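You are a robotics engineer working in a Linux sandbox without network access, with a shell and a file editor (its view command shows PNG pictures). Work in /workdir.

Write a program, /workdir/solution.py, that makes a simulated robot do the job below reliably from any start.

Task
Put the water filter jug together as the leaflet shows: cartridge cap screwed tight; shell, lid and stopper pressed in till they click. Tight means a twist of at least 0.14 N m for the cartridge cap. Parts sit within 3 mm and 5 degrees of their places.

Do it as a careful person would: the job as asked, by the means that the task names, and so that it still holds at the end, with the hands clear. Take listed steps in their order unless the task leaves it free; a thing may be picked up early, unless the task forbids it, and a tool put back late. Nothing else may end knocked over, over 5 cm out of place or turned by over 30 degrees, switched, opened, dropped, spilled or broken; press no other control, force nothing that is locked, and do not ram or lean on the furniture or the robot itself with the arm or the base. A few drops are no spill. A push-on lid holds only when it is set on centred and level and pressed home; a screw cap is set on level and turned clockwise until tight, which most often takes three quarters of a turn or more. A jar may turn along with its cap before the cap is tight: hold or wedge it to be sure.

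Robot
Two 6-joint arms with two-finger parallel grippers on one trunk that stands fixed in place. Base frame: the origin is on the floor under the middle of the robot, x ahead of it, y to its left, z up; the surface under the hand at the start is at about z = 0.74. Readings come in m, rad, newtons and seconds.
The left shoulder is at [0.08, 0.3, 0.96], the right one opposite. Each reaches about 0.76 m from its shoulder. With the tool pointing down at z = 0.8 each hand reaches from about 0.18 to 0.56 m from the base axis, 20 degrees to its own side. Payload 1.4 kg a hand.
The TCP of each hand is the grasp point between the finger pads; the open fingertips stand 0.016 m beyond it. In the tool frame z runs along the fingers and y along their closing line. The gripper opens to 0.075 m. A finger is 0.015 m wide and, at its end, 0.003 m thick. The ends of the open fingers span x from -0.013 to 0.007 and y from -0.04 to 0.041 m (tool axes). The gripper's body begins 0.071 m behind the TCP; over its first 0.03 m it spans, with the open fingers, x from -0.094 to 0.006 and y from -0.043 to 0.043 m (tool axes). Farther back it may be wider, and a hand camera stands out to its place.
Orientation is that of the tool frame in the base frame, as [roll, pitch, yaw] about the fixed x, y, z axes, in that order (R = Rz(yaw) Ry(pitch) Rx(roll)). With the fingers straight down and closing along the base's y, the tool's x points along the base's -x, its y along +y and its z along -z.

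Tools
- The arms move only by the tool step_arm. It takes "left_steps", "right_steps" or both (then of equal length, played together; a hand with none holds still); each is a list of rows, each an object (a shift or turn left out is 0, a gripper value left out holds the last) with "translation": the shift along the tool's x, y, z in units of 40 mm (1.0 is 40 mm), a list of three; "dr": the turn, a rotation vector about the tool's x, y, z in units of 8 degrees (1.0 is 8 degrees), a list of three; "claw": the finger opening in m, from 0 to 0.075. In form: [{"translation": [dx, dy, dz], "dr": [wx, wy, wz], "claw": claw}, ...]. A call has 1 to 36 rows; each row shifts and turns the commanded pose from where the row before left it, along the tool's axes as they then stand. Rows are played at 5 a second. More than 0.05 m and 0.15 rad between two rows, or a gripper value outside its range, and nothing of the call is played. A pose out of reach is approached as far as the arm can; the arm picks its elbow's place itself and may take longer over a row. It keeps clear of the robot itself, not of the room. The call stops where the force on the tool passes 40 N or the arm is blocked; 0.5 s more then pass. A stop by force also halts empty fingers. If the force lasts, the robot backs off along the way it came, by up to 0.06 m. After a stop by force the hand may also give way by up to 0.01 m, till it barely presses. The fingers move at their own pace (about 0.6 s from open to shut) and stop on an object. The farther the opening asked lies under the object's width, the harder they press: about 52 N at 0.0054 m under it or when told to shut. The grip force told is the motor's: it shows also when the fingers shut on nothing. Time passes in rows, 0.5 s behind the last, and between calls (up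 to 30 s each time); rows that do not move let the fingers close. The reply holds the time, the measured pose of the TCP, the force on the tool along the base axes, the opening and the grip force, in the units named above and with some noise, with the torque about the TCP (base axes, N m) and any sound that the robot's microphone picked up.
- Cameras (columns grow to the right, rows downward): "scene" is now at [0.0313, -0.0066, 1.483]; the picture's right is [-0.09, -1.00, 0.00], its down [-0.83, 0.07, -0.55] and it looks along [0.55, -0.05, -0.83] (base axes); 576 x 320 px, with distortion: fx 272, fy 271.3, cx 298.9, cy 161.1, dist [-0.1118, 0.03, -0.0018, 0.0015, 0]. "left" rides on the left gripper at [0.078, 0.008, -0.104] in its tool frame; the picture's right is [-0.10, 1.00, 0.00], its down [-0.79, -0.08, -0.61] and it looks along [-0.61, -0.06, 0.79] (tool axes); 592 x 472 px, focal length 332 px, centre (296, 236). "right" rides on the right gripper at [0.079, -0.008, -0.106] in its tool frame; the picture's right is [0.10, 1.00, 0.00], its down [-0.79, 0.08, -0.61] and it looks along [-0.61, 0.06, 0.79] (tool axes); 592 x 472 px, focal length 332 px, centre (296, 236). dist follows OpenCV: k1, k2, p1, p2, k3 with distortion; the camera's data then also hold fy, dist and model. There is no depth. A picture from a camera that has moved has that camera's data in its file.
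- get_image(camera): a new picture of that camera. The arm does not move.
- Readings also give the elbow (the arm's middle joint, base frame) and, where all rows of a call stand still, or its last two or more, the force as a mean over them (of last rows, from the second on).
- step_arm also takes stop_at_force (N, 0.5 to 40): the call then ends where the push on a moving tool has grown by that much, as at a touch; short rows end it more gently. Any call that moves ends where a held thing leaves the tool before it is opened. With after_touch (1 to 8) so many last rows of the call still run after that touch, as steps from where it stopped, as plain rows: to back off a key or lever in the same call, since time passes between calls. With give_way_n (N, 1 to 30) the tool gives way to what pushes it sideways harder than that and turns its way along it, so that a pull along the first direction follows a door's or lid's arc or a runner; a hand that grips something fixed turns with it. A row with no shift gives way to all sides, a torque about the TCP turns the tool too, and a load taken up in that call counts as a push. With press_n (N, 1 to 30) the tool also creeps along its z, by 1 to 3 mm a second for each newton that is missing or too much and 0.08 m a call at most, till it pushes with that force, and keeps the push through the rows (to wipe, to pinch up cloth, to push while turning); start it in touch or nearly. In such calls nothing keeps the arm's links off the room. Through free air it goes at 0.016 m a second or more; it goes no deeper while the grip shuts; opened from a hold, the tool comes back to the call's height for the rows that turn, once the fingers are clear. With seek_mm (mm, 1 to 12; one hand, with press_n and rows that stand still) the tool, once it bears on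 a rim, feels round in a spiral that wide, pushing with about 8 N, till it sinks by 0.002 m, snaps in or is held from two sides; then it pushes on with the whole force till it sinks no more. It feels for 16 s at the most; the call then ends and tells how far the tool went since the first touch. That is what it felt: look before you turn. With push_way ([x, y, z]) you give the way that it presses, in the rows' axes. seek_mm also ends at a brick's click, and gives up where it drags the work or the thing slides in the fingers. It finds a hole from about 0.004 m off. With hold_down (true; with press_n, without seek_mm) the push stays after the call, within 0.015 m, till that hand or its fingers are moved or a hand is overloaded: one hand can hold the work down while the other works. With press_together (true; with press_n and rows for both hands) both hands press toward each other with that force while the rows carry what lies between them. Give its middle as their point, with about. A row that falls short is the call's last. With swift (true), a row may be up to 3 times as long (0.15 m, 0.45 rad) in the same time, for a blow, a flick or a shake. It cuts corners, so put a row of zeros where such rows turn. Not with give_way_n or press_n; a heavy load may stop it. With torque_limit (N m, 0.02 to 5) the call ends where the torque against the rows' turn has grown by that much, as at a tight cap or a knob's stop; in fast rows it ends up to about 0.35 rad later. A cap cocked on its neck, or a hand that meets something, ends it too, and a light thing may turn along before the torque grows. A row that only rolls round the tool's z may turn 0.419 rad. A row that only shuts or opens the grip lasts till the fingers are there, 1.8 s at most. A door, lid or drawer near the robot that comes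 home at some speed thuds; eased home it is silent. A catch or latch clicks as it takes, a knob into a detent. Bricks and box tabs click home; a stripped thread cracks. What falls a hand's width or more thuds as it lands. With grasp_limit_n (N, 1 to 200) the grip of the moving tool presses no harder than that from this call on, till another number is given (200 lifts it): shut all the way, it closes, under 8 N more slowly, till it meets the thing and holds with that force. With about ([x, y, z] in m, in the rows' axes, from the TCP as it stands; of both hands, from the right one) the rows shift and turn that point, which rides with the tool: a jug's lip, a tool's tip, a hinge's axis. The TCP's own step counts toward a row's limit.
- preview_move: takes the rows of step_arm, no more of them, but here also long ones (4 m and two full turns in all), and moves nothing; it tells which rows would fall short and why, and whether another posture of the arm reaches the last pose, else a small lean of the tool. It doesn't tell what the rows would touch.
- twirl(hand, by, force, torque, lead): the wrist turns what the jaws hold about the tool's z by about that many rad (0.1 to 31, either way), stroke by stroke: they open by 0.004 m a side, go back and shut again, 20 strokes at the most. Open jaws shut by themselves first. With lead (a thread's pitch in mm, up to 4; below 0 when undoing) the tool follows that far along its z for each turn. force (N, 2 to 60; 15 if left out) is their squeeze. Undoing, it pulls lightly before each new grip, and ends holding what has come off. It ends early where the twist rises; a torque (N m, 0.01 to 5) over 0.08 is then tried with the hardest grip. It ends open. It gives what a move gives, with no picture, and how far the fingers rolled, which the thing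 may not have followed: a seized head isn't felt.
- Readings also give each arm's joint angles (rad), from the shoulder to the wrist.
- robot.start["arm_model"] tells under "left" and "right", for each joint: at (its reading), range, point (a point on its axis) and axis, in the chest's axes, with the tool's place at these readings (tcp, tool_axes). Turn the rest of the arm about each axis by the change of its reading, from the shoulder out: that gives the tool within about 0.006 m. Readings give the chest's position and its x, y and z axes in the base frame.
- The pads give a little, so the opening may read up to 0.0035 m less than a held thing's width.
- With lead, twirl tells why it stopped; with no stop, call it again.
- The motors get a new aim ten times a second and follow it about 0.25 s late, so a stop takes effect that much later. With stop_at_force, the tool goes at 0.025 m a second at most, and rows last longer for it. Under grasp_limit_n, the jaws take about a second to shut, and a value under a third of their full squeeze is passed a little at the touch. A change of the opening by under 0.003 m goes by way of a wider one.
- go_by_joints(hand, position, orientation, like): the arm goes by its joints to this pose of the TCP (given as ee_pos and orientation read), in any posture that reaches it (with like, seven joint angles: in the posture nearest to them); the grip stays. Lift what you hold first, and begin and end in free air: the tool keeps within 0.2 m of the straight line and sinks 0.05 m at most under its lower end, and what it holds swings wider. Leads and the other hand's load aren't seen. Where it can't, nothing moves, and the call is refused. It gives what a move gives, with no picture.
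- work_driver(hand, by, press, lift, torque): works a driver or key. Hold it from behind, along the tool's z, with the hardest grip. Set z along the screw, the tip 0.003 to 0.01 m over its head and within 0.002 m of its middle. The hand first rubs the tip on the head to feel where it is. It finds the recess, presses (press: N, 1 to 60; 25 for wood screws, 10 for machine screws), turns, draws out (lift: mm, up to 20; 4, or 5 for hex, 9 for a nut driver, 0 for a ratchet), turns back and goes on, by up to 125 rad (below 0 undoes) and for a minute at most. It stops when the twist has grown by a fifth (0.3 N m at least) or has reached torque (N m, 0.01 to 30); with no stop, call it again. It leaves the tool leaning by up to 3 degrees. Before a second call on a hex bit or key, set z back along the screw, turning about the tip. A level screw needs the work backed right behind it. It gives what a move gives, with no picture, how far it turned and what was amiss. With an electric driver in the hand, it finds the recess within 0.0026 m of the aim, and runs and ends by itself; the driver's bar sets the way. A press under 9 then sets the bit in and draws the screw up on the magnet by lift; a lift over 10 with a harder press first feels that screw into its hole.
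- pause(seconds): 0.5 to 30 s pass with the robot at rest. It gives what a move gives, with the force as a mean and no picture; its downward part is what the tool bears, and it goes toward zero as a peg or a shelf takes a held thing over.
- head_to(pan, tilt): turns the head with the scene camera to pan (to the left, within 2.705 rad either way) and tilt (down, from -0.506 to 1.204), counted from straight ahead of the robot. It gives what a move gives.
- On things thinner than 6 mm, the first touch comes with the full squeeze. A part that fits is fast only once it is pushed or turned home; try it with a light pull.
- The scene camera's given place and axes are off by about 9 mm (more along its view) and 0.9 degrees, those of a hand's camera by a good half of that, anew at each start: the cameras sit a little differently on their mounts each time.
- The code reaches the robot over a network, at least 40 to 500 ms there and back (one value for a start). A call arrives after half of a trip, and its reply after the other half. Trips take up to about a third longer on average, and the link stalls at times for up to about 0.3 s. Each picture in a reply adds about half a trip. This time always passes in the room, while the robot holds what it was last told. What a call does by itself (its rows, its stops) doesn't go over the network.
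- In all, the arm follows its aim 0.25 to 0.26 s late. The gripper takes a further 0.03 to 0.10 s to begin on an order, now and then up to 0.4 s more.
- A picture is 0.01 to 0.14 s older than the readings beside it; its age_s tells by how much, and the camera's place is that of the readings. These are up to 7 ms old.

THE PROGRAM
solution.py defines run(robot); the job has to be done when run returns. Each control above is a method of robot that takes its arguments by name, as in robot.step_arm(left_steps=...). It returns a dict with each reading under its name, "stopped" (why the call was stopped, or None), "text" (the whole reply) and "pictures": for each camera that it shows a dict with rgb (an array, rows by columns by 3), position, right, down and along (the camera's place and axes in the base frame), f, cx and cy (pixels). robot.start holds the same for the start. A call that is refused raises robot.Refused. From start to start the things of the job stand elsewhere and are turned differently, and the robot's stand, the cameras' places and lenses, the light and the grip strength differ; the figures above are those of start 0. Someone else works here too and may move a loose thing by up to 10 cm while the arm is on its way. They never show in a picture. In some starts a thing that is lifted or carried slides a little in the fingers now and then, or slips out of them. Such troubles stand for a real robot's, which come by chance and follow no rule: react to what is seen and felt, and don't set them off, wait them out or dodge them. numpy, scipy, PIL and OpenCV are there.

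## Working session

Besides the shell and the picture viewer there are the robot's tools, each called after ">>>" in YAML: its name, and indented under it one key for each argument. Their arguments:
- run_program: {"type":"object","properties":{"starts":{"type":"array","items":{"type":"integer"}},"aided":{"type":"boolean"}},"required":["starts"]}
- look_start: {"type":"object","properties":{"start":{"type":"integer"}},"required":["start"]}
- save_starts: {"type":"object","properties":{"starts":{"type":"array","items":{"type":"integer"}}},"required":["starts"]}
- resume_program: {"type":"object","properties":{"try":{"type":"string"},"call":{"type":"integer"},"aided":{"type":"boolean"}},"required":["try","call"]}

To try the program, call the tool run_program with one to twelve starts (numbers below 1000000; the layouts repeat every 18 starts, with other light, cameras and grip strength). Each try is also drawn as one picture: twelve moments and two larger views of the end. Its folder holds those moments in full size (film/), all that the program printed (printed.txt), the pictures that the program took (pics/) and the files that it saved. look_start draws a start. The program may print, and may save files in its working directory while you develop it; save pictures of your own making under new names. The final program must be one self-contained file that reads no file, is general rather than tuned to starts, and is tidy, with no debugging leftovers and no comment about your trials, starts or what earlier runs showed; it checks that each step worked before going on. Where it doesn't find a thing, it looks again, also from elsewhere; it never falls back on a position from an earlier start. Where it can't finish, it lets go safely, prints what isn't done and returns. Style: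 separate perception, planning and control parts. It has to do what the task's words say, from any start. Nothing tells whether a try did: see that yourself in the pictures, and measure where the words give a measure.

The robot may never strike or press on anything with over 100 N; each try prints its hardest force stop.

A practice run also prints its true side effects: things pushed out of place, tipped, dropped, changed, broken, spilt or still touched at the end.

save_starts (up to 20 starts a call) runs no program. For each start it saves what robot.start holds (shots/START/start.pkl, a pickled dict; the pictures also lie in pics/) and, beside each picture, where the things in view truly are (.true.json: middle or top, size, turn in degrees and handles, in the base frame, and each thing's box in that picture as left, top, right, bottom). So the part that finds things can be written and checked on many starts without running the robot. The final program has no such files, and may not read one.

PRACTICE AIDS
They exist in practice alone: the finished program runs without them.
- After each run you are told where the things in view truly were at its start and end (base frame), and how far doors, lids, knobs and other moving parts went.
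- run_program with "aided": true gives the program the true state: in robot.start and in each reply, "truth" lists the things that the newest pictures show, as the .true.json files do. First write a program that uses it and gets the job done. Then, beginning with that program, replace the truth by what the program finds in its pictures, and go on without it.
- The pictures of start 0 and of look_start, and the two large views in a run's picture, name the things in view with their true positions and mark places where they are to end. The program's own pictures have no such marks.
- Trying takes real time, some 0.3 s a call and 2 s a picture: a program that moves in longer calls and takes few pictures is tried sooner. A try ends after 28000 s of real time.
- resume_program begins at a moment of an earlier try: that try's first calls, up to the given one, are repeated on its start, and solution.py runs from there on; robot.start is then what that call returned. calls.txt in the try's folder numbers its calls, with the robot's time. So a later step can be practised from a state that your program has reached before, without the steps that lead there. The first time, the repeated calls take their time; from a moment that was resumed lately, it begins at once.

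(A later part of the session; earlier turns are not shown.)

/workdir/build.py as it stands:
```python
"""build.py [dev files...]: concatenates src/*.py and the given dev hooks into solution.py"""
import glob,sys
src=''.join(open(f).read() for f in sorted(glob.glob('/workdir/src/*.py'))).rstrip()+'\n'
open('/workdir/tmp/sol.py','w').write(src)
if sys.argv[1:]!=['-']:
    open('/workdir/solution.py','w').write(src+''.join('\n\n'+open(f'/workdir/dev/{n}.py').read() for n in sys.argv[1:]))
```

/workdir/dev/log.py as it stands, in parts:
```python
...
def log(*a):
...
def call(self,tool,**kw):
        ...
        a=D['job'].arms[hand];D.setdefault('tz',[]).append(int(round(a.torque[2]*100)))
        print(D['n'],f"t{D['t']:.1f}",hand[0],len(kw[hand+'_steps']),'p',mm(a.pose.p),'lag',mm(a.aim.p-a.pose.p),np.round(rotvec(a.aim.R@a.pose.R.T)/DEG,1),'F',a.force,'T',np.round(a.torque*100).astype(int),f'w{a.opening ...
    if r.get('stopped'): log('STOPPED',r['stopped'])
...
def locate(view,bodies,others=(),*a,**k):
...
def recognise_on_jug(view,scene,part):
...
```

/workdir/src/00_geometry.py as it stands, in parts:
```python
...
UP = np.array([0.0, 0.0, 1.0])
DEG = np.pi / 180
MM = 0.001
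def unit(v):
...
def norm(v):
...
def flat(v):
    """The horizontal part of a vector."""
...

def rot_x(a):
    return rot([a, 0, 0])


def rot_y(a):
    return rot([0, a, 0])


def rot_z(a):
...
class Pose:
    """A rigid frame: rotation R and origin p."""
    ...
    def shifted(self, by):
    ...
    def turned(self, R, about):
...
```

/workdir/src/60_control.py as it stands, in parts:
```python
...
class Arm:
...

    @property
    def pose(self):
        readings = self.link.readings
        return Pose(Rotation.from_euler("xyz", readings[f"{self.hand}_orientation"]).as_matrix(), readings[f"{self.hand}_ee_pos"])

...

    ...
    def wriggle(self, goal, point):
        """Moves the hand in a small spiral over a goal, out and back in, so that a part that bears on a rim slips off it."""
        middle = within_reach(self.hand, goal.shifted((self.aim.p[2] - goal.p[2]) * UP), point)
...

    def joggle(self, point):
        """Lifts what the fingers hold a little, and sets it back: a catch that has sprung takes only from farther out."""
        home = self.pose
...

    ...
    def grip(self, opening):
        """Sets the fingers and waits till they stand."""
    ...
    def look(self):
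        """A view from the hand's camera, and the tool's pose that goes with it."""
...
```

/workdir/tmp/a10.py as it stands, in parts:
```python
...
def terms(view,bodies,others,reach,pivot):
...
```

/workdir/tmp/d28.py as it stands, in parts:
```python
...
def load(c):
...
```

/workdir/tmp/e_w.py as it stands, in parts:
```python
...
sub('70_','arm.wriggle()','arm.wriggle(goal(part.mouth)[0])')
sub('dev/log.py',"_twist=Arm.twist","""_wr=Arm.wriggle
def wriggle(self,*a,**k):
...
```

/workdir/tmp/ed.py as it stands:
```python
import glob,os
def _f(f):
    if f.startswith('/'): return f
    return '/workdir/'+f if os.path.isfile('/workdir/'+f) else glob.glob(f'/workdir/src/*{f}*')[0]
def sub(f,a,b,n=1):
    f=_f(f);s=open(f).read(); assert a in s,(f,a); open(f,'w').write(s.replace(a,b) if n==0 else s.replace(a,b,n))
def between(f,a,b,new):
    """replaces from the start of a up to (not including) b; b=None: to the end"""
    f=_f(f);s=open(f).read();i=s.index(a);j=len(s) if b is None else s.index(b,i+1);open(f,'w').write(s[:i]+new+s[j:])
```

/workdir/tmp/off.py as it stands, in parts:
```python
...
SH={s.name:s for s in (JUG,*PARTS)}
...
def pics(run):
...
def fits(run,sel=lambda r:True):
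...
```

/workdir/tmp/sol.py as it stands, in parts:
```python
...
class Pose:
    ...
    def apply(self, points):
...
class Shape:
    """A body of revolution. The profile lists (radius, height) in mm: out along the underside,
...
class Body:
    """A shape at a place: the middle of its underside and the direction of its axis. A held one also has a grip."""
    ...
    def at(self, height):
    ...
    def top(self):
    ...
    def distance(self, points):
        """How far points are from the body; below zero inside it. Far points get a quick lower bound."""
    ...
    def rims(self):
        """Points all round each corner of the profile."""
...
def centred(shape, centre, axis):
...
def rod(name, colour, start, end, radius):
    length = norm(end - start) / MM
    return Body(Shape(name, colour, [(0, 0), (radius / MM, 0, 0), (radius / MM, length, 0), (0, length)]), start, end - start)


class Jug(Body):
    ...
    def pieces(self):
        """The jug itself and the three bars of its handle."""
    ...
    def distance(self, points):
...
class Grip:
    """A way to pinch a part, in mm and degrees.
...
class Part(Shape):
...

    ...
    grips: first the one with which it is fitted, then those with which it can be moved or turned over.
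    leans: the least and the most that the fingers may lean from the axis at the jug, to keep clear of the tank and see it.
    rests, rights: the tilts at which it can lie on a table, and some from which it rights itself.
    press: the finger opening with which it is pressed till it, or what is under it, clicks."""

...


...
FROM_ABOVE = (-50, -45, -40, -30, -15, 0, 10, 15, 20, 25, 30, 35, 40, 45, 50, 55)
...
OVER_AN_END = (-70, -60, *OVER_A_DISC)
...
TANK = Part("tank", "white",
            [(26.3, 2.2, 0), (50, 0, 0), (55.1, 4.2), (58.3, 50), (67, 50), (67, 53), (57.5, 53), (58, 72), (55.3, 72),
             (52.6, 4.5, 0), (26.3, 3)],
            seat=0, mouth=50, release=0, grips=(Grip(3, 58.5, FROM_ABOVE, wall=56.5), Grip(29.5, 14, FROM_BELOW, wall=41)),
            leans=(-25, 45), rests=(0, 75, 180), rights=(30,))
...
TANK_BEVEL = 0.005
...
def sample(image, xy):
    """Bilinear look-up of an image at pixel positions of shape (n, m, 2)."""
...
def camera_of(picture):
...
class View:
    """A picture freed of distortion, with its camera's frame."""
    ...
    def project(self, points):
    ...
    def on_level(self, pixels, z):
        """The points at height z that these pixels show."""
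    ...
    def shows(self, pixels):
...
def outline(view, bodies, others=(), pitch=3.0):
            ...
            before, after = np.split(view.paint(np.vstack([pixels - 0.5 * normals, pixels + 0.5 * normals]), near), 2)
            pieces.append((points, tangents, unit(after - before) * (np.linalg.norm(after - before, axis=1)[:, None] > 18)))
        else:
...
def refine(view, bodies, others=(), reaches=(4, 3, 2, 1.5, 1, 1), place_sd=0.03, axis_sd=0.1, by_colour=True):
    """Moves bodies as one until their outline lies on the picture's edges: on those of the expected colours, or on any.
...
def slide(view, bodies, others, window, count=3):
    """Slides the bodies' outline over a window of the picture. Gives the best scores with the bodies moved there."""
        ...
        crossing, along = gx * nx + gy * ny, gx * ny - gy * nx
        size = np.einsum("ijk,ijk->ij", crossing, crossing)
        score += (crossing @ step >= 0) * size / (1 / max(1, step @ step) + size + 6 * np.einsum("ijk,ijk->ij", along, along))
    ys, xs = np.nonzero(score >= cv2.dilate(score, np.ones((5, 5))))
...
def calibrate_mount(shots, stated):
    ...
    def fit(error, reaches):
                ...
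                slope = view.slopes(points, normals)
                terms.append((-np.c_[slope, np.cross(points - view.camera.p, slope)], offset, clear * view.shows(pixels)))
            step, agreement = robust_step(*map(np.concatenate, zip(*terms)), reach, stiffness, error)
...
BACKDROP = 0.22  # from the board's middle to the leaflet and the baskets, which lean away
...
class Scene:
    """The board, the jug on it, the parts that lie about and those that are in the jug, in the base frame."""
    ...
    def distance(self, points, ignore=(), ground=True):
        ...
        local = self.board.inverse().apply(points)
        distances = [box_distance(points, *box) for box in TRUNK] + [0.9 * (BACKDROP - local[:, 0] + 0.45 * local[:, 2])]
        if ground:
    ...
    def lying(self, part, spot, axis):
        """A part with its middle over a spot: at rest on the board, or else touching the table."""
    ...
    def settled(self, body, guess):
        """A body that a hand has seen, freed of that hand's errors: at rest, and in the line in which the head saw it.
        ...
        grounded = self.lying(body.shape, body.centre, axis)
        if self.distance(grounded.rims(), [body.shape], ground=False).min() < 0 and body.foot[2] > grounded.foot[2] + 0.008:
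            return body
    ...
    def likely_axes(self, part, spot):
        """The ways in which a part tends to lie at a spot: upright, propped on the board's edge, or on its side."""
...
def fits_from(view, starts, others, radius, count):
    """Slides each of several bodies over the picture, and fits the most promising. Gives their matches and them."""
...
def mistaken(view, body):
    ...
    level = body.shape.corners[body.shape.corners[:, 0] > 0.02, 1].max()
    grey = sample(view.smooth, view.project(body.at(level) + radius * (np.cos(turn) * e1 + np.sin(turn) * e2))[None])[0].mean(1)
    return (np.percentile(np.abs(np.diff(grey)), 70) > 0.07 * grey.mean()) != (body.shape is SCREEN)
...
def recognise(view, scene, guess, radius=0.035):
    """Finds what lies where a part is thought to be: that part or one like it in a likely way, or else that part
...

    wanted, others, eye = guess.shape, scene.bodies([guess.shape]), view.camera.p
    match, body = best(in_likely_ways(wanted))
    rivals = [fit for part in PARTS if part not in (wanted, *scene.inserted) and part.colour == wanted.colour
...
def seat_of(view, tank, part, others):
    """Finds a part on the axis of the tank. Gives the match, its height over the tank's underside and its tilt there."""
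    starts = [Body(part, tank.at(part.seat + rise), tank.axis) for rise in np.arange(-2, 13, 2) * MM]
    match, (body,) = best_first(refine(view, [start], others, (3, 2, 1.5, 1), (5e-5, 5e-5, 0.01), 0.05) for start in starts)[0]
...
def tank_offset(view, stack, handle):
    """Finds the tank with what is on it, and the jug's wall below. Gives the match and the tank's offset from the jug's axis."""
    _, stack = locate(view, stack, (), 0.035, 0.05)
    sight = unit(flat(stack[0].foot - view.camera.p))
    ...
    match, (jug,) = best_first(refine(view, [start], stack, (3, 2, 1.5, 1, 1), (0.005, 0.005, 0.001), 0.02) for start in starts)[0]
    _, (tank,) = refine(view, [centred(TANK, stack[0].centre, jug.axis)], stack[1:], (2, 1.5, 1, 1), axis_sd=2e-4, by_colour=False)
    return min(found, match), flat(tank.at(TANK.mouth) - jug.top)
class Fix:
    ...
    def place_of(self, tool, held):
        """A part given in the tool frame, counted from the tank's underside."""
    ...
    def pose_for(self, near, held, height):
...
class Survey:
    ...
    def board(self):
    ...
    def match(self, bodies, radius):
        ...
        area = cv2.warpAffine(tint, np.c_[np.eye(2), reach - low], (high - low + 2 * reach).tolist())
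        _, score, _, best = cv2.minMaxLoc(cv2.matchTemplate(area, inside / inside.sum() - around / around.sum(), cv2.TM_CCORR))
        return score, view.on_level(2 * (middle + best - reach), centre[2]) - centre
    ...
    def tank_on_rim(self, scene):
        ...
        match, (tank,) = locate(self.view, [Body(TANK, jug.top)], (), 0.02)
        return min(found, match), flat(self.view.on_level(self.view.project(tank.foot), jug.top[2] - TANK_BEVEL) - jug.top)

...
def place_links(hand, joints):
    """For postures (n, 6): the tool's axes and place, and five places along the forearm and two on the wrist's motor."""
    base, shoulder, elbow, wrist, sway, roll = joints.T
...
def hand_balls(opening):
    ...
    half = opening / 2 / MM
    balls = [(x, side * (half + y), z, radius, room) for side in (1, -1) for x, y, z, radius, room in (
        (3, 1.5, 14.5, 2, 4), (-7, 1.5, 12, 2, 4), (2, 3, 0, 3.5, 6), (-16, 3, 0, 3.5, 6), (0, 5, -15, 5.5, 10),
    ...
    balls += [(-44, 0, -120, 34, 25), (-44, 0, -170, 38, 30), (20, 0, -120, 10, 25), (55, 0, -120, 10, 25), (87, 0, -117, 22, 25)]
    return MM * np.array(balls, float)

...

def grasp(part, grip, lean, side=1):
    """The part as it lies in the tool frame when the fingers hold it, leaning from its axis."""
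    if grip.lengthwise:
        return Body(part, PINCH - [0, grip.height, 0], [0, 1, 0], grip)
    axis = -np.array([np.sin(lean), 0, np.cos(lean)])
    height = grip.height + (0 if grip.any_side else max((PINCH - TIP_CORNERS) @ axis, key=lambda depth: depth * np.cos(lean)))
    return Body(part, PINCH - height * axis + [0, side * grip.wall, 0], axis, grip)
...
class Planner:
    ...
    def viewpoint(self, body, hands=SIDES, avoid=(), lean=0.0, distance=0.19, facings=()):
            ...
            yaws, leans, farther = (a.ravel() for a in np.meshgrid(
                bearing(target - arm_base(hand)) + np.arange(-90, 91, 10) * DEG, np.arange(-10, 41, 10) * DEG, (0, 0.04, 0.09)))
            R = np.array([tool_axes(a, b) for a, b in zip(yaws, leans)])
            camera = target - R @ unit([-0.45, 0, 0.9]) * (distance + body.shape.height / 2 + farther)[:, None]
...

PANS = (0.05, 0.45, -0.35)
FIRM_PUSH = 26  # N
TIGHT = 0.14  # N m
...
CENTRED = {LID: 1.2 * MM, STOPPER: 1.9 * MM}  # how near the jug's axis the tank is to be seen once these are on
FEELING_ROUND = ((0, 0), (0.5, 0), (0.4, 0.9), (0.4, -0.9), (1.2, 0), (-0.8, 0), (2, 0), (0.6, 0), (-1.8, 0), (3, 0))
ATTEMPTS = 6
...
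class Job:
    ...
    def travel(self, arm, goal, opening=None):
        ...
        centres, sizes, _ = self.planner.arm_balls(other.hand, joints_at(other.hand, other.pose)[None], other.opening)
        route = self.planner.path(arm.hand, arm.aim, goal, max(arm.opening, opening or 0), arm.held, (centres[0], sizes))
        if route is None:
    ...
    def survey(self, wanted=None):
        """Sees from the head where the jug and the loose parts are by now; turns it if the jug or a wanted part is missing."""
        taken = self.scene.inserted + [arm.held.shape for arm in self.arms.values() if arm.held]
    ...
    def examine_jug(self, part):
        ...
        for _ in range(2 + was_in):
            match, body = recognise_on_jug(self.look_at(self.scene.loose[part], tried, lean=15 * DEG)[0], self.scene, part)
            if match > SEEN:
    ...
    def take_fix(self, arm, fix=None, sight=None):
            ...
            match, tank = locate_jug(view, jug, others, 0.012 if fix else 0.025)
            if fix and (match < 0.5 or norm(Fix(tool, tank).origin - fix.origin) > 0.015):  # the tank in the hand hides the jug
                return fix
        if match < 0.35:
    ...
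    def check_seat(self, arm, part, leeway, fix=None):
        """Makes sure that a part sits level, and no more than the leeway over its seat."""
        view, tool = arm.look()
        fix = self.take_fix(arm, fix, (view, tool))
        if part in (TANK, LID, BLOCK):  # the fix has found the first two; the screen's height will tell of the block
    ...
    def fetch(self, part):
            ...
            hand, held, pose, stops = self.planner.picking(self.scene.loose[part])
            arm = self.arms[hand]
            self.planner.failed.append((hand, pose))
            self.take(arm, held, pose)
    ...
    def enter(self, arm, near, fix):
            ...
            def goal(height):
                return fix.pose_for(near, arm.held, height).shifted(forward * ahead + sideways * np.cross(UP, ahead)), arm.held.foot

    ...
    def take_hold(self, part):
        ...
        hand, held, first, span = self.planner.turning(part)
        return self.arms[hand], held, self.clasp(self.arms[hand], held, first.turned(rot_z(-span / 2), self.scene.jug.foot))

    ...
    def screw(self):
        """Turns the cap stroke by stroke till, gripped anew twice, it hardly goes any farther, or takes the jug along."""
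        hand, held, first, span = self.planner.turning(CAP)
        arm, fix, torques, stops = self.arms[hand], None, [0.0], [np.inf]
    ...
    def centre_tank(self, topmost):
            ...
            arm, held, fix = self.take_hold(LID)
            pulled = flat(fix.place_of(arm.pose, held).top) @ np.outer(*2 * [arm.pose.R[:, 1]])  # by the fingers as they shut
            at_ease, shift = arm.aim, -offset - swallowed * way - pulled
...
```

```bash
cd /workdir; cp -r src src_before_wrap; mv src_before_wrap tmp/; cd tmp; cat > e_t.py <<'EOF'
from ed import *
between('00_','def rot_x(a):','def rot_y','')
sub('70_','''            view, tool = arm.look()
            match, (body,) = locate(view, [body], others, radius)''','''            match, (body,) = locate(arm.look()[0], [body], others, radius)''')
sub('10_','''    length = norm(end - start) / MM
    return Body(Shape(name, colour, [(0, 0), (radius / MM, 0, 0), (radius / MM, length, 0), (0, length)]), start, end - start)''','''    length = norm(end - start) / MM
    profile = [(0, 0), (radius / MM, 0, 0), (radius / MM, length, 0), (0, length)]
    return Body(Shape(name, colour, profile), start, end - start)''')
sub('10_','at the jug, to keep clear of the tank and see it.','at the jug, to keep clear of the\n        tank and see it.')
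sub('20_','''            pieces.append((points, tangents, unit(after - before) * (np.linalg.norm(after - before, axis=1)[:, None] > 18)))''','''            step = after - before
            pieces.append((points, tangents, unit(step) * (np.linalg.norm(step, axis=1)[:, None] > 18)))''')
sub('20_','''        size = np.einsum("ijk,ijk->ij", crossing, crossing)
        score += (crossing @ step >= 0) * size / (1 / max(1, step @ step) + size + 6 * np.einsum("ijk,ijk->ij", along, along))''','''        size, stray = (np.einsum("ijk,ijk->ij", gradient, gradient) for gradient in (crossing, along))
        score += (crossing @ step >= 0) * size / (1 / max(1, step @ step) + size + 6 * stray)''')
sub('20_','''                terms.append((-np.c_[slope, np.cross(points - view.camera.p, slope)], offset, clear * view.shows(pixels)))''','''                jacobian = -np.c_[slope, np.cross(points - view.camera.p, slope)]
                terms.append((jacobian, offset, clear * view.shows(pixels)))''')
sub('30_',''' + [0.9 * (BACKDROP - local[:, 0] + 0.45 * local[:, 2])]''','''
        distances.append(0.9 * (BACKDROP - local[:, 0] + 0.45 * local[:, 2]))''')
sub('30_','''        if self.distance(grounded.rims(), [body.shape], ground=False).min() < 0 and body.foot[2] > grounded.foot[2] + 0.008:''','''        overlapping = self.distance(grounded.rims(), [body.shape], ground=False).min() < 0
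        if overlapping and body.foot[2] > grounded.foot[2] + 0.008:''')
sub('30_','''    grey = sample(view.smooth, view.project(body.at(level) + radius * (np.cos(turn) * e1 + np.sin(turn) * e2))[None])[0].mean(1)''','''    spiral = body.at(level) + radius * (np.cos(turn) * e1 + np.sin(turn) * e2)
    grey = sample(view.smooth, view.project(spiral)[None])[0].mean(1)''')
sub('30_',"of the tank. Gives the match, its height over the tank's underside and its tilt there.","of the tank.\n    Gives the match, its height over the tank's underside and its tilt there.")
sub('30_',"the jug's wall below. Gives the match","the jug's wall below.\n    Gives the match")
sub('30_','''    _, (tank,) = refine(view, [centred(TANK, stack[0].centre, jug.axis)], stack[1:], (2, 1.5, 1, 1), axis_sd=2e-4, by_colour=False)''','''    tank = centred(TANK, stack[0].centre, jug.axis)
    _, (tank,) = refine(view, [tank], stack[1:], (2, 1.5, 1, 1), axis_sd=2e-4, by_colour=False)''')
sub('35_','''        _, score, _, best = cv2.minMaxLoc(cv2.matchTemplate(area, inside / inside.sum() - around / around.sum(), cv2.TM_CCORR))''','''        template = inside / inside.sum() - around / around.sum()
        _, score, _, best = cv2.minMaxLoc(cv2.matchTemplate(area, template, cv2.TM_CCORR))''')
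sub('35_','''        return min(found, match), flat(self.view.on_level(self.view.project(tank.foot), jug.top[2] - TANK_BEVEL) - jug.top)''','''        foot = self.view.on_level(self.view.project(tank.foot), jug.top[2] - TANK_BEVEL)
        return min(found, match), flat(foot - jug.top)''')
sub('40_',"the tool's axes and place, and five places along the forearm and two on the wrist's motor.","the tool's axes and place, five places along the forearm and two on the wrist's motor.")
sub('50_','''    height = grip.height + (0 if grip.any_side else max((PINCH - TIP_CORNERS) @ axis, key=lambda depth: depth * np.cos(lean)))''','''    over_tips = max((PINCH - TIP_CORNERS) @ axis, key=lambda depth: depth * np.cos(lean))
    height = grip.height + (0 if grip.any_side else over_tips)''')
between('50_','    balls = [(x, side * (half + y)','    return MM * np.array(balls','''    finger = ((3, 1.5, 14.5, 2, 4), (-7, 1.5, 12, 2, 4), (2, 3, 0, 3.5, 6), (-16, 3, 0, 3.5, 6),
              (0, 5, -15, 5.5, 10), (-27, 5, -15, 5.5, 10), (-3, 9, -33, 9, 15), (-38, 9, -33, 9, 15),
              (-7, 13, -57, 13, 20), (-35, 13, -57, 13, 20), (-62, 13, -59, 13, 20))
    fingers = [(x, side * (half + y), z, radius, room) for side in (1, -1) for x, y, z, radius, room in finger]
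    palm = [(x, y, -82, 16, 22) for x in (-80, -44, -9) for y in (-32, 0, 32)]
    wrist = [(-44, 0, -120, 34, 25), (-44, 0, -170, 38, 30)]
    camera = [(20, 0, -120, 10, 25), (55, 0, -120, 10, 25), (87, 0, -117, 22, 25)]
''')
sub('50_','MM * np.array(balls, float)','MM * np.array(fingers + palm + wrist + camera, float)')
sub('50_','''np.arange(-90, 91, 10) * DEG, np.arange(-10, 41, 10) * DEG, (0, 0.04, 0.09)))''','''np.arange(-90, 91, 10) * DEG,
                np.arange(-10, 41, 10) * DEG, (0, 0.04, 0.09)))''')
sub('60_','''        readings = self.link.readings
        return Pose(Rotation.from_euler("xyz", readings[f"{self.hand}_orientation"]).as_matrix(), readings[f"{self.hand}_ee_pos"])''','''        turn = Rotation.from_euler("xyz", self.link.readings[f"{self.hand}_orientation"])
        return Pose(turn.as_matrix(), self.link.readings[f"{self.hand}_ee_pos"])''')
between('60_','''    @property
    def force(self):''','''    @property
    def torque''','')
sub('dev/log.py',"'F',a.force","'F',np.array(r[hand+'_ft_force'])")
sub('60_','in a small spiral over a goal, out and back in, so that','in a small spiral over a goal, so that')
sub('60_','Lifts what the fingers hold a little, and sets it back: a catch that has sprung takes only from farther out.','Lifts the held part a little and sets it back: a catch that has sprung takes only from farther out.')
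sub('70_','''        route = self.planner.path(arm.hand, arm.aim, goal, max(arm.opening, opening or 0), arm.held, (centres[0], sizes))''','''        widest = max(arm.opening, opening or 0)
        route = self.planner.path(arm.hand, arm.aim, goal, widest, arm.held, (centres[0], sizes))''')
sub('70_','are by now; turns it if the jug','are by now.\n        Turns the head if the jug')
sub('70_','''            match, body = recognise_on_jug(self.look_at(self.scene.loose[part], tried, lean=15 * DEG)[0], self.scene, part)''','''            view, _ = self.look_at(self.scene.loose[part], tried, lean=15 * DEG)
            match, body = recognise_on_jug(view, self.scene, part)''')
sub('70_','''> 0.015):  # the tank in the hand hides the jug
                return fix''','''> 0.015):
                return fix  # the tank in the hand hides the jug''')
sub('70_','''                return fix.pose_for(near, arm.held, height).shifted(forward * ahead + sideways * np.cross(UP, ahead)), arm.held.foot''','''                aside = forward * ahead + sideways * np.cross(UP, ahead)
                return fix.pose_for(near, arm.held, height).shifted(aside), arm.held.foot''')
sub('70_','''        return self.arms[hand], held, self.clasp(self.arms[hand], held, first.turned(rot_z(-span / 2), self.scene.jug.foot))''','''        arm = self.arms[hand]
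        return arm, held, self.clasp(arm, held, first.turned(rot_z(-span / 2), self.scene.jug.foot))''')
sub('70_','twice, it hardly goes any farther, or takes the jug along.','twice, it hardly goes any farther,\n        or till the torque stays high while the jug turns along.')
sub('70_','''            pulled = flat(fix.place_of(arm.pose, held).top) @ np.outer(*2 * [arm.pose.R[:, 1]])  # by the fingers as they shut''','''            closing = arm.pose.R[:, 1]
            pulled = closing * (closing @ flat(fix.place_of(arm.pose, held).top))  # by the fingers as they shut''')
sub('70_','''PANS = (0.05, 0.45, -0.35)
''','''PANS = (0.05, 0.45, -0.35)  # rad: the ways in which the head is turned to search the table
''')
sub('70_','''FEELING_ROUND = (''','''# Steps forward and sideways at which a part that bears on a rim is tried again.
FEELING_ROUND = (''')
for f in ('20_','30_','35_','50_'): sub(f,'trials','candidates',0)
EOF
python e_t.py; cat > wrap.py <<'EOF'
import glob,ast,re
for f in sorted(glob.glob('/workdir/src/*.py')):
    s=open(f).read();out=[]
    for l in s.split('\n'):
        if len(l)<=120: out.append(l);continue
        st=[];opts=[];q=False
        for i,c in enumerate(l):
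            if c=='"': q=not q
            if q: continue
            if c in '([{': st.append(i)
            elif c in ')]}': st and st.pop()
            elif c==' ' and st and i<=120 and st[-1]+len(l)-i<=120:
                kind=0 if l[i:].startswith(' for ') else 1 if l[i:].startswith((' if ',' and ')) else 2 if l[i-1]==',' else None
                if kind is not None: opts.append((kind>0,len(st),kind,i if kind==0 else -i,i,st[-1]))
        if not opts: print('MANUAL',f,l);out.append(l);continue
        *_,i,o=min(opts);new=[l[:i],' '*(o+1)+l[i+1:]];print('\n'.join(new));out+=new
    t='\n'.join(out);assert ast.dump(ast.parse(t))==ast.dump(ast.parse(s));open(f,'w').write(t)
EOF
python wrap.py
```

```text
            seat=0, mouth=50, release=0, grips=(Grip(3, 58.5, FROM_ABOVE, wall=56.5),
                                                Grip(29.5, 14, FROM_BELOW, wall=41)),
             [(0, 0), (24.2, 0.6), (25.4, 3, 0), (25.3, 37.8), (31, 37.8), (31, 41.8), (25.3, 41.8), (25.4, 75),
              (22.6, 75),
             seat=-30.3, mouth=41, release=-1, grips=(Grip(42, 44, OVER_AN_END), Grip(42, 31),
                                                      Grip(62, 31, [0], lengthwise=True)),
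           [(18.4, 10.9), (52.2, 7.9, 0), (52.2, 0), (54.4, 0), (54.4, 8.9), (60, 8.9), (60, 11.8), (42, 13.4, 0),
            (22.4, 14.5),
               [(0, 0), (16.5, 0), (16.5, 9.8), (22, 9.8), (21.8, 12.3), (8.8, 12.7), (8.8, 27, 0), (8.3, 28.6),
                (0, 28.6)],
            lens = np.array([[picture["f"], 0, picture["cx"] - 0.5], [0, picture["fy"], picture["cy"] - 0.5],
                             [0, 0, 1]])
        sizes = [np.hypot(body.shape.radius, body.shape.height / 2) / norm(sight)
                 for body, sight in zip((a, b), sights)]
            self._coarse = [np.pad(scale * cv2.Scharr(small, -1, *d), ((80, 80), (80, 80), (0, 0)))
                            for d in ((1, 0), (0, 1))]
            before, after = (np.isfinite(body.crossings(eye, view.rays(pixels + s * normals))).sum((0, 2))
                             for s in (-0.5, 0.5))
        return best_first((score * (likeness(view, moved, others) if radius > 0.01 else 1), moved)
                          for score, moved in fits)
        candidates += slide(view, [b.shifted(unit(sight) * depth)
                                   for b in bodies], others, view.f * radius / norm(sight))
    return ranked(refine(view, found, others, (*wider, 1.5, 1, 1), axis_sd=axis_sd)
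                  for wider in ((), (9, 6, 4, 3, 2)))[0]
    leans = [Pose().turned(rot(3 * DEG * axis), bodies[0].centre)
             for axis in np.vstack([np.zeros(3), np.eye(2, 3), -np.eye(2, 3)])]
        room = np.minimum(self.distance(spots, [part], ground=False),
                          np.linalg.norm(spots - self.jug.foot, axis=1) - JUG.radius)
        starts = [scene.lying(part, guess.centre, axis)
                  for axis in [guess.axis] + scene.likely_axes(part, guess.centre)]
                for fit in fits_from(view, [b
                                            for b in starts if (b.tilt < 55 * DEG) == upright], others, radius, count)]
    starts = [scene.lying(wanted, guess.centre, axis).shifted(rise * UP)
              for axis in directions(18 * DEG) for rise in (0, 0.02)]
    match, (body,) = best_first(refine(view, [start], others, (3, 2, 1.5, 1), (5e-5, 5e-5, 0.01), 0.05)
                                for start in starts)[0]
    found, stack = best_first(refine(view, [b.shifted(shift) for b in stack], (), (6, 4, 3, 2, 1.5, 1, 1))
                              for shift in shifts)[0]
    match, (jug,) = best_first(refine(view, [start], stack, (3, 2, 1.5, 1, 1), (0.005, 0.005, 0.001), 0.02)
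                               for start in starts)[0]
            match, (jug, *_) = refine(self.view, jug.pieces() + stack, (), (8, 6, 4, 3, 2, 1.5), (0.02, 0.02, 1e-4),
                                      (1e-3, 1e-3, 0.2))
        for spot in scene.board.apply([(x, y, 0)
                                       for x in (-0.15, -0.05, 0.05, 0.15) for y in np.arange(-0.5, 0.51, 0.1)]):
    places = [*np.linspace(at_elbow, at_forearm, 5), *(at_wrist + link(length, pitch - np.pi / 2)
                                                       for length in (0.055, 0.082))]
    return np.array([(*(held.at(h) + (held.shape.radius - radius) * (np.cos(a) * e1 + np.sin(a) * e2)), 1.15 * radius,
                      0.02)
            joints = np.vstack([np.linspace(a, b, 2 + int(np.abs(b - a).max() / 0.035))
                                for a, b in zip(route, route[1:])])
        routes = [np.array([ends[0], a, b, ends[1]])
                  for a in np.unique(firsts, axis=0) for b in np.unique(lasts, axis=0)]
        self.glide([middle.shifted(3.5 * MM * np.sin(np.pi * s) * heading(8 * np.pi * s))
                    for s in np.linspace(0, 1, 36)])
        tank, *others = (fix.expected(tool, Body(other, other.seat * UP))
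                         for other in self.scene.inserted if other is not part)
```

```bash
cd /workdir/tmp; cat > e_t2.py <<'EOF'
from ed import *
import re
def rs(f,a,b):
    f=__import__('ed')._f(f);s=open(f).read();pat=r'\s+'.join(map(re.escape,a.split()));assert re.search(pat,s),a;open(f,'w').write(re.sub(pat,lambda m:b,s,count=1))
rs('10_','release=0, grips=(Grip(3, 58.5, FROM_ABOVE, wall=56.5), Grip(29.5','release=0,\n            grips=(Grip(3, 58.5, FROM_ABOVE, wall=56.5), Grip(29.5')
rs('10_','release=-1, grips=(Grip(42, 44, OVER_AN_END), Grip(42, 31), Grip(62','release=-1,\n             grips=(Grip(42, 44, OVER_AN_END), Grip(42, 31), Grip(62')
rs('10_','(22.6, 75), (22.6, 3, 0)','(22.6, 75), (22.6, 3, 0)')
rs('10_','(22.4, 14.5), (22.4, 28)','(22.4, 14.5), (22.4, 28)')
rs('20_','picture["cx"] - 0.5], [0, picture["fy"]','picture["cx"] - 0.5],\n                             [0, picture["fy"]')
rs('20_','candidates += slide(view, [b.shifted(unit(sight) * depth) for b in bodies], others,','deeper = [b.shifted(unit(sight) * depth) for b in bodies]\n        candidates += slide(view, deeper, others,')
between('30_','        starts = [scene.lying(part, guess.centre, axis)\n','\n    wanted, others, eye','''        axes = [guess.axis] + scene.likely_axes(part, guess.centre)
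        starts = [scene.lying(part, guess.centre, axis) for axis in axes]
        upright = [start for start in starts if start.tilt < 55 * DEG]
        fallen = [start for start in starts if start not in upright]
        return fits_from(view, upright, others, radius, 2) + fits_from(view, fallen, others, radius, 4)
''')
rs('35_','(8, 6, 4, 3, 2, 1.5), (0.02, 0.02, 1e-4), (1e-3, 1e-3, 0.2))','(8, 6, 4, 3, 2, 1.5),\n                                      place_sd=(0.02, 0.02, 1e-4), axis_sd=(1e-3, 1e-3, 0.2))')
rs('35_','for spot in scene.board.apply([(x, y, 0) for x in (-0.15, -0.05, 0.05, 0.15) for y in np.arange(-0.5, 0.51, 0.1)]):','grid = [(x, y, 0) for x in (-0.15, -0.05, 0.05, 0.15) for y in np.arange(-0.5, 0.51, 0.1)]\n        for spot in scene.board.apply(grid):')
rs('40_','at_forearm, 5), *(at_wrist + link(length, pitch - np.pi / 2) for length','at_forearm, 5),\n              *(at_wrist + link(length, pitch - np.pi / 2) for length')
between('50_','    return np.array([(*(held.at(h)','\n\ndef grasp(','''    ring = [(held.shape.radius - radius) * (np.cos(a) * e1 + np.sin(a) * e2) for a in np.arange(8) * np.pi / 4]
    return np.array([(*(held.at(height) + outward), 1.15 * radius, 0.02)
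                     for height in (radius, held.shape.height - radius) for outward in ring])
''')
EOF
python e_t2.py; cd ..; python build.py truthscene log; cd tmp; OMP_NUM_THREADS=1 timeout 550 python mock.py 3 13 7 2>&1 | tail -5; awk 'length($0)>120' sol.py; cat src_before_wrap/*.py > sol_old.py; cat > same.py <<'EOF'
import pickle,sol,sol_old,numpy as np
from off import picture,pics
import glob
out=[]
for M in (sol,sol_old):
    o=[]
    run='033_start152';P=pics(run);S=pickle.load(open(f'/workdir/runs/{run}/states.pkl','rb'));st=S[sorted(S)[0]];SH={s.name:s for s in M.PARTS}
    scene=M.Scene(M.Pose(*st['board']),np.array(st['eye']));p=picture(P[22]);sv=M.Survey(M.View(p,M.camera_of(p).shifted(st['head']),zoom=2))
    m,scene.jug=sv.jug(scene);sv.update(scene,list(M.PARTS));o+=[m,*scene.jug.foot,*np.ravel([b.foot for b in scene.loose.values()])];o+=[*sv.tank_on_rim(scene)[1]]
    for r in pickle.load(open(f'/workdir/runs/{run}/fits.pkl','rb')):
        if r['label']!='examine': continue
        v=M.View(picture(P[r['pic']]),M.Pose(*r['camera']));v.free=np.unpackbits(r['free'])[:v.free.size].reshape(v.free.shape)
        g=r['start'][0];g=M.Body(SH[g[0]],g[1],g[2]);m,b=M.recognise(v,scene,g);b=scene.settled(b,g);o+=[m,*b.foot]
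        h,held,pose,stops=M.Planner(scene).picking(b);o+=[*pose.p,M.load_balls(held).sum(),M.hand_balls(.03).sum()]
    out.append(np.array(o))
print(len(out[0]),np.abs(out[0]-out[1]).max())
EOF
OMP_NUM_THREADS=1 python same.py
```

```text
3: calls 526 sim 808 wall 7 cpu 7
13: calls 530 sim 835 wall 7 cpu 7
7: calls 591 sim 929 wall 35 cpu 35
100 0.0
```

```bash
cd /workdir; python build.py; md5sum solution.py; tail -5 solution.py
```

```text
49d42ae87002a8c0e1c379970ecdf2e0  solution.py
            self.finish()


def run(robot):
    Job(robot).run()
```

>>> run_program:
  starts: [200,201,202,203,204,205,206,207,208,209,210,211]

```text
start 200: the program ran to its end; ended at 974 s after 598 calls; force stops 0; side effects: none; picture: runs/034_start200/film.png
truly, at the start (base frame, m): filter tank middle [0.472, 0.295, 0.792], turned -90.0 degrees; carbon block middle [0.301, 0.077, 0.771], turned -87.0 degrees; filter screen middle [0.536, -0.062, 0.766], turned 33.0 degrees; cartridge shell middle [0.382, -0.253, 0.77], turned 11.0 degrees; cartridge cap middle [0.572, 0.113, 0.762], turned 47.0 degrees; tank lid middle [0.397, 0.476, 0.769], turned 69.0 degrees; filler stopper middle [0.537, 0.498, 0.754], turned 131.0 degrees; filter jug middle [0.442, 0.115, 0.841], turned -90.0 degrees; filter board middle [0.442, 0.14, 0.748], turned -90.0 degrees; filter leaflet middle [0.816, 0.155, 0.873], turned -93.0 degrees
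truly, at the end (base frame, m): filter tank middle [0.443, 0.14, 0.912], turned -110.0 degrees; cartridge shell middle [0.443, 0.14, 0.88], turned -137.0 degrees; tank lid middle [0.443, 0.14, 0.954], turned -2.0 degrees; filler stopper middle [0.443, 0.14, 0.973], turned 72.0 degrees

start 201: the program ran to its end; ended at 933 s after 579 calls; force stops 0; side effects: none; picture: runs/034_start201/film.png
truly, at the start (base frame, m): filter tank middle [0.422, 0.145, 0.792], turned -90.0 degrees; carbon block middle [0.401, -0.169, 0.787], turned 15.0 degrees; filter screen middle [0.378, -0.362, 0.757], turned -70.0 degrees; cartridge shell middle [0.542, -0.237, 0.777], turned 36.0 degrees; cartridge cap middle [0.525, -0.15, 0.762], turned 92.0 degrees; tank lid middle [0.32, 0.324, 0.766], turned -58.0 degrees; filler stopper middle [0.464, 0.337, 0.761], turned 121.0 degrees; filter jug middle [0.392, -0.035, 0.841], turned -90.0 degrees; filter board middle [0.392, -0.01, 0.748], turned -90.0 degrees; red napkin middle [0.653, 0.462, 0.775], its own corners [[0.611, 0.451, 0.753], [0.702, 0.397, 0.746], [0.78, 0.463, 0.763], [0.607, 0.568, 0.745]], 40% lying open; blue tea towel middle [0.707, 0.494, 0.759], its own corners [[0.594, 0.541, 0.747], [0.7, 0.498, 0.745], [0.86, 0.429, 0.746], [0.702, 0.374, 0.745]], 23% lying open; linen basket middle [0.727, 0.473, 0.772], turned 0.0 degrees; filter leaflet middle [0.749, 0.024, 0.873], turned -89.0 degrees; green dish cloth middle [0.789, 0.477, 0.772], its own corners [[0.716, 0.391, 0.755], [0.86, 0.402, 0.745], [0.81, 0.47, 0.803], [0.697, 0.542, 0.805]], 32% lying open
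truly, at the end (base frame, m): filter tank middle [0.396, -0.009, 0.912], turned -79.0 degrees; cartridge shell middle [0.396, -0.009, 0.88], turned 59.0 degrees; tank lid middle [0.396, -0.009, 0.954], turned 171.0 degrees; filler stopper middle [0.396, -0.009, 0.973], turned 0.0 degrees

start 202: the program ran to its end; ended at 1068 s after 580 calls; force stops 0; side effects: none; picture: runs/034_start202/film.png
truly, at the start (base frame, m): filter tank middle [0.498, 0.259, 0.792], turned 81.0 degrees; carbon block middle [0.57, -0.167, 0.761], turned 90.0 degrees; filter screen middle [0.266, 0.011, 0.758], turned -142.0 degrees; cartridge shell middle [0.532, 0.012, 0.777], turned 125.0 degrees; cartridge cap middle [0.348, -0.084, 0.769], turned 8.0 degrees; tank lid middle [0.297, 0.364, 0.77], turned 58.0 degrees; filler stopper middle [0.442, 0.461, 0.754], turned 135.0 degrees; filter jug middle [0.392, 0.065, 0.841], turned -90.0 degrees; filter board middle [0.392, 0.09, 0.748], turned -90.0 degrees; red napkin middle [0.653, 0.562, 0.775], its own corners [[0.611, 0.551, 0.753], [0.702, 0.497, 0.746], [0.78, 0.563, 0.763], [0.607, 0.668, 0.745]], 40% lying open; filter leaflet middle [0.773, 0.149, 0.873], turned -107.0 degrees; blue tea towel middle [0.707, 0.594, 0.759], its own corners [[0.594, 0.641, 0.747], [0.7, 0.598, 0.745], [0.86, 0.529, 0.746], [0.702, 0.474, 0.745]], 23% lying open; linen basket middle [0.727, 0.573, 0.772], turned 0.0 degrees
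truly, at the end (base frame, m): filter tank middle [0.394, 0.089, 0.912], turned 52.0 degrees; tank lid middle [0.394, 0.089, 0.954], turned -62.0 degrees; filler stopper middle [0.394, 0.089, 0.973], turned 85.0 degrees

start 203: the program ran to its end; ended at 1087 s after 624 calls; force stops 0; side effects: none; picture: runs/034_start203/film.png
truly, at the start (base frame, m): filter tank middle [0.448, 0.192, 0.792], turned -84.0 degrees; carbon block middle [0.559, 0.057, 0.771], turned -125.0 degrees; filter screen middle [0.524, -0.087, 0.757], turned -176.0 degrees; cartridge shell middle [0.479, -0.373, 0.77], turned -173.0 degrees; cartridge cap middle [0.375, -0.27, 0.769], turned 6.0 degrees; tank lid middle [0.43, 0.365, 0.77], turned 64.0 degrees; filler stopper middle [0.254, 0.098, 0.754], turned 124.0 degrees; filter jug middle [0.392, 0.015, 0.841], turned -90.0 degrees; filter board middle [0.392, 0.04, 0.748], turned -90.0 degrees; red napkin middle [0.653, 0.512, 0.775], its own corners [[0.611, 0.501, 0.753], [0.702, 0.447, 0.746], [0.78, 0.513, 0.763], [0.607, 0.618, 0.745]], 40% lying open; filter leaflet middle [0.723, 0.042, 0.873], turned -96.0 degrees; linen basket middle [0.727, 0.523, 0.772], turned 0.0 degrees
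truly, at the end (base frame, m): filter tank middle [0.395, 0.036, 0.912], turned -90.0 degrees; cartridge shell middle [0.395, 0.036, 0.88], turned -44.0 degrees; tank lid middle [0.395, 0.036, 0.954], turned 14.0 degrees; filler stopper middle [0.395, 0.036, 0.973], turned 109.0 degrees

start 204: the program ran to its end; ended at 1398 s after 790 calls; force stops 0; side effects: none; picture: runs/034_start204/film.png
truly, at the start (base frame, m): filter tank middle [0.522, 0.295, 0.792], turned -90.0 degrees; carbon block middle [0.639, 0.052, 0.771], turned -80.0 degrees; filter screen middle [0.397, -0.129, 0.766], turned 145.0 degrees; cartridge shell middle [0.644, -0.156, 0.777], turned -159.0 degrees; cartridge cap middle [0.537, -0.212, 0.762], turned -169.0 degrees; tank lid middle [0.442, 0.474, 0.769], turned 53.0 degrees; filler stopper middle [0.598, 0.461, 0.77], turned 77.0 degrees; filter jug middle [0.492, 0.115, 0.841], turned -90.0 degrees
truly, at the end (base frame, m): filter tank middle [0.487, 0.148, 0.912], turned -104.0 degrees; tank lid middle [0.487, 0.148, 0.954], turned -19.0 degrees; filler stopper middle [0.487, 0.148, 0.973], turned 37.0 degrees

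start 205: the program ran to its end; ended at 1163 s after 681 calls; force stops 0; side effects: none; picture: runs/034_start205/film.png
truly, at the start (base frame, m): filter tank middle [0.564, 0.258, 0.792], turned -104.0 degrees; carbon block middle [0.422, -0.07, 0.787], turned -116.0 degrees; filter screen middle [0.611, -0.22, 0.762], turned -106.0 degrees; cartridge shell middle [0.678, -0.105, 0.77], turned 85.0 degrees; cartridge cap middle [0.507, -0.269, 0.761], turned 10.0 degrees; tank lid middle [0.458, 0.443, 0.765], turned -172.0 degrees; filler stopper middle [0.432, 0.297, 0.77], turned -128.0 degrees; filter jug middle [0.492, 0.065, 0.841], turned -90.0 degrees; filter board middle [0.492, 0.09, 0.748], turned -90.0 degrees; filter leaflet middle [0.821, 0.143, 0.873], turned -103.0 degrees
truly, at the end (base frame, m): filter tank middle [0.489, 0.093, 0.912], turned -113.0 degrees; cartridge shell middle [0.489, 0.093, 0.88], turned 140.0 degrees; tank lid middle [0.489, 0.093, 0.954], turned 132.0 degrees; filler stopper middle [0.489, 0.093, 0.973], turned -158.0 degrees

start 206: the program ran to its end; ended at 1045 s after 695 calls; force stops 0; side effects: none; picture: runs/034_start206/film.png
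truly, at the start (base frame, m): filter tank middle [0.642, 0.142, 0.785], turned -3.0 degrees; carbon block middle [0.33, 0.087, 0.761], turned -91.0 degrees; filter screen middle [0.354, -0.195, 0.75], turned 138.0 degrees; cartridge shell middle [0.35, -0.039, 0.777], turned -169.0 degrees; cartridge cap middle [0.578, -0.317, 0.769], turned 78.0 degrees; tank lid middle [0.424, 0.212, 0.77], turned 176.0 degrees; filler stopper middle [0.508, 0.347, 0.754], turned 50.0 degrees; filter jug middle [0.492, -0.035, 0.841], turned -90.0 degrees; filter board middle [0.492, -0.01, 0.748], turned -90.0 degrees; red napkin middle [0.753, 0.462, 0.775], its own corners [[0.711, 0.451, 0.753], [0.802, 0.397, 0.746], [0.88, 0.463, 0.763], [0.707, 0.568, 0.745]], 40% lying open
truly, at the end (base frame, m): filter tank middle [0.498, -0.011, 0.912], turned -30.0 degrees; cartridge shell middle [0.498, -0.011, 0.88], turned 163.0 degrees; tank lid middle [0.498, -0.011, 0.954], turned 144.0 degrees; filler stopper middle [0.498, -0.011, 0.973], turned 60.0 degrees

start 207: the program ran to its end; ended at 1151 s after 702 calls; force stops 0; side effects: none; picture: runs/034_start207/film.png
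truly, at the start (base frame, m): filter tank middle [0.472, 0.245, 0.792], turned -90.0 degrees; carbon block middle [0.285, -0.006, 0.761], turned 88.0 degrees; filter screen middle [0.461, -0.276, 0.75], turned -151.0 degrees; cartridge shell middle [0.594, -0.125, 0.777], turned -166.0 degrees; cartridge cap middle [0.35, -0.171, 0.769], turned -7.0 degrees; tank lid middle [0.388, 0.43, 0.768], turned -92.0 degrees; filler stopper middle [0.303, 0.141, 0.754], turned -178.0 degrees; filter jug middle [0.442, 0.065, 0.841], turned -90.0 degrees; filter board middle [0.442, 0.09, 0.748], turned -90.0 degrees; filter leaflet middle [0.786, 0.2, 0.873], turned -70.0 degrees; red napkin middle [0.703, 0.562, 0.775], its own corners [[0.661, 0.551, 0.753], [0.752, 0.497, 0.746], [0.83, 0.563, 0.763], [0.657, 0.668, 0.745]], 40% lying open
truly, at the end (base frame, m): filter tank middle [0.433, 0.101, 0.912], turned -99.0 degrees; tank lid middle [0.433, 0.101, 0.954], turned -175.0 degrees; filler stopper middle [0.433, 0.101, 0.973], turned -148.0 degrees

start 208: the program ran to its end; ended at 793 s after 555 calls; force stops 0; side effects: none; picture: runs/034_start208/film.png
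truly, at the start (base frame, m): filter tank middle [0.548, 0.097, 0.785], turned 95.0 degrees; carbon block middle [0.448, -0.199, 0.787], turned 93.0 degrees; filter screen middle [0.525, -0.066, 0.75], turned -131.0 degrees; cartridge shell middle [0.318, -0.161, 0.793], turned -166.0 degrees; cartridge cap middle [0.534, -0.264, 0.753], turned 134.0 degrees; tank lid middle [0.316, 0.35, 0.768], turned 87.0 degrees; filler stopper middle [0.441, 0.409, 0.754], turned 62.0 degrees; filter jug middle [0.392, 0.015, 0.841], turned -90.0 degrees; filter board middle [0.392, 0.04, 0.748], turned -90.0 degrees; red napkin middle [0.653, 0.512, 0.775], its own corners [[0.611, 0.501, 0.753], [0.702, 0.447, 0.746], [0.78, 0.513, 0.763], [0.607, 0.618, 0.745]], 40% lying open; linen basket middle [0.727, 0.523, 0.772], turned 0.0 degrees; filter leaflet middle [0.761, 0.072, 0.873], turned -81.0 degrees
truly, at the end (base frame, m): filter tank middle [0.394, 0.039, 0.912], turned 76.0 degrees; cartridge shell middle [0.394, 0.039, 0.88], turned -152.0 degrees; tank lid middle [0.394, 0.039, 0.954], turned 106.0 degrees; filler stopper middle [0.394, 0.039, 0.973], turned 12.0 degrees

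start 209: the program ran to its end; ended at 907 s after 586 calls; force stops 0; side effects: none; picture: runs/034_start209/film.png
truly, at the start (base frame, m): filter tank middle [0.561, 0.188, 0.776], turned 91.0 degrees; carbon block middle [0.392, -0.401, 0.761], turned -3.0 degrees; filter screen middle [0.425, -0.245, 0.766], turned -166.0 degrees; cartridge shell middle [0.548, -0.196, 0.777], turned -62.0 degrees; cartridge cap middle [0.259, -0.089, 0.762], turned 96.0 degrees; tank lid middle [0.306, 0.312, 0.766], turned 103.0 degrees; filler stopper middle [0.487, 0.3, 0.77], turned 73.0 degrees; filter jug middle [0.392, -0.035, 0.841], turned -90.0 degrees; filter board middle [0.392, -0.01, 0.748], turned -90.0 degrees; red napkin middle [0.653, 0.462, 0.775], its own corners [[0.611, 0.451, 0.753], [0.702, 0.397, 0.746], [0.78, 0.463, 0.763], [0.607, 0.568, 0.745]], 40% lying open; blue tea towel middle [0.707, 0.494, 0.759], its own corners [[0.594, 0.541, 0.747], [0.7, 0.498, 0.745], [0.86, 0.429, 0.746], [0.702, 0.374, 0.745]], 23% lying open; linen basket middle [0.727, 0.473, 0.772], turned 0.0 degrees; green dish cloth middle [0.789, 0.477, 0.772], its own corners [[0.716, 0.391, 0.755], [0.86, 0.402, 0.745], [0.81, 0.47, 0.803], [0.697, 0.542, 0.805]], 32% lying open
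truly, at the end (base frame, m): filter tank middle [0.392, -0.015, 0.912], turned 65.0 degrees; cartridge shell middle [0.392, -0.015, 0.88], turned -39.0 degrees; tank lid middle [0.392, -0.015, 0.954], turned -29.0 degrees; filler stopper middle [0.392, -0.015, 0.973], turned 41.0 degrees

start 210: the program ran to its end; ended at 1033 s after 614 calls; force stops 0; side effects: none; picture: runs/034_start210/film.png
truly, at the start (base frame, m): filter tank middle [0.522, 0.145, 0.792], turned -90.0 degrees; carbon block middle [0.593, -0.317, 0.787], turned -113.0 degrees; filter screen middle [0.351, -0.08, 0.75], turned -127.0 degrees; cartridge shell middle [0.411, -0.223, 0.793], turned -4.0 degrees; cartridge cap middle [0.503, -0.315, 0.769], turned -135.0 degrees; tank lid middle [0.42, 0.332, 0.765], turned -64.0 degrees; filler stopper middle [0.627, 0.291, 0.754], turned 37.0 degrees; filter jug middle [0.492, -0.035, 0.841], turned -90.0 degrees; filter board middle [0.492, -0.01, 0.748], turned -90.0 degrees; red napkin middle [0.753, 0.462, 0.775], its own corners [[0.711, 0.451, 0.753], [0.802, 0.397, 0.746], [0.88, 0.463, 0.763], [0.707, 0.568, 0.745]], 40% lying open
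truly, at the end (base frame, m): filter tank middle [0.481, -0.024, 0.912], turned -92.0 degrees; cartridge shell middle [0.481, -0.024, 0.88], turned -6.0 degrees; tank lid middle [0.481, -0.024, 0.954], turned -147.0 degrees; filler stopper middle [0.481, -0.024, 0.973], turned 27.0 degrees

start 211: the program ran to its end; ended at 839 s after 584 calls; force stops 0; side effects: none; picture: runs/034_start211/film.png
truly, at the start (base frame, m): filter tank middle [0.547, 0.182, 0.785], turned 180.0 degrees; carbon block middle [0.558, -0.184, 0.771], turned -50.0 degrees; filter screen middle [0.253, -0.326, 0.75], turned 86.0 degrees; cartridge shell middle [0.295, -0.421, 0.777], turned 127.0 degrees; cartridge cap middle [0.478, -0.33, 0.769], turned 73.0 degrees; tank lid middle [0.277, 0.262, 0.764], turned 92.0 degrees; filler stopper middle [0.256, 0.053, 0.754], turned -134.0 degrees; filter jug middle [0.392, -0.085, 0.841], turned -90.0 degrees; filter board middle [0.392, -0.06, 0.748], turned -90.0 degrees; red napkin middle [0.653, 0.412, 0.775], its own corners [[0.611, 0.401, 0.753], [0.702, 0.347, 0.746], [0.78, 0.413, 0.763], [0.607, 0.518, 0.745]], 40% lying open; blue tea towel middle [0.707, 0.444, 0.759], its own corners [[0.594, 0.491, 0.747], [0.7, 0.448, 0.745], [0.86, 0.379, 0.746], [0.702, 0.324, 0.745]], 23% lying open; linen basket middle [0.727, 0.423, 0.772], turned 0.0 degrees; green dish cloth middle [0.789, 0.427, 0.772], its own corners [[0.716, 0.341, 0.755], [0.86, 0.352, 0.745], [0.81, 0.42, 0.803], [0.697, 0.492, 0.805]], 32% lying open; filter leaflet middle [0.751, 0.038, 0.873], turned -93.0 degrees
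truly, at the end (base frame, m): filter tank middle [0.393, -0.059, 0.912], turned 148.0 degrees; cartridge shell middle [0.393, -0.059, 0.88], turned -130.0 degrees; tank lid middle [0.393, -0.059, 0.954], turned -43.0 degrees; filler stopper middle [0.393, -0.059, 0.973], turned -62.0 degrees
```

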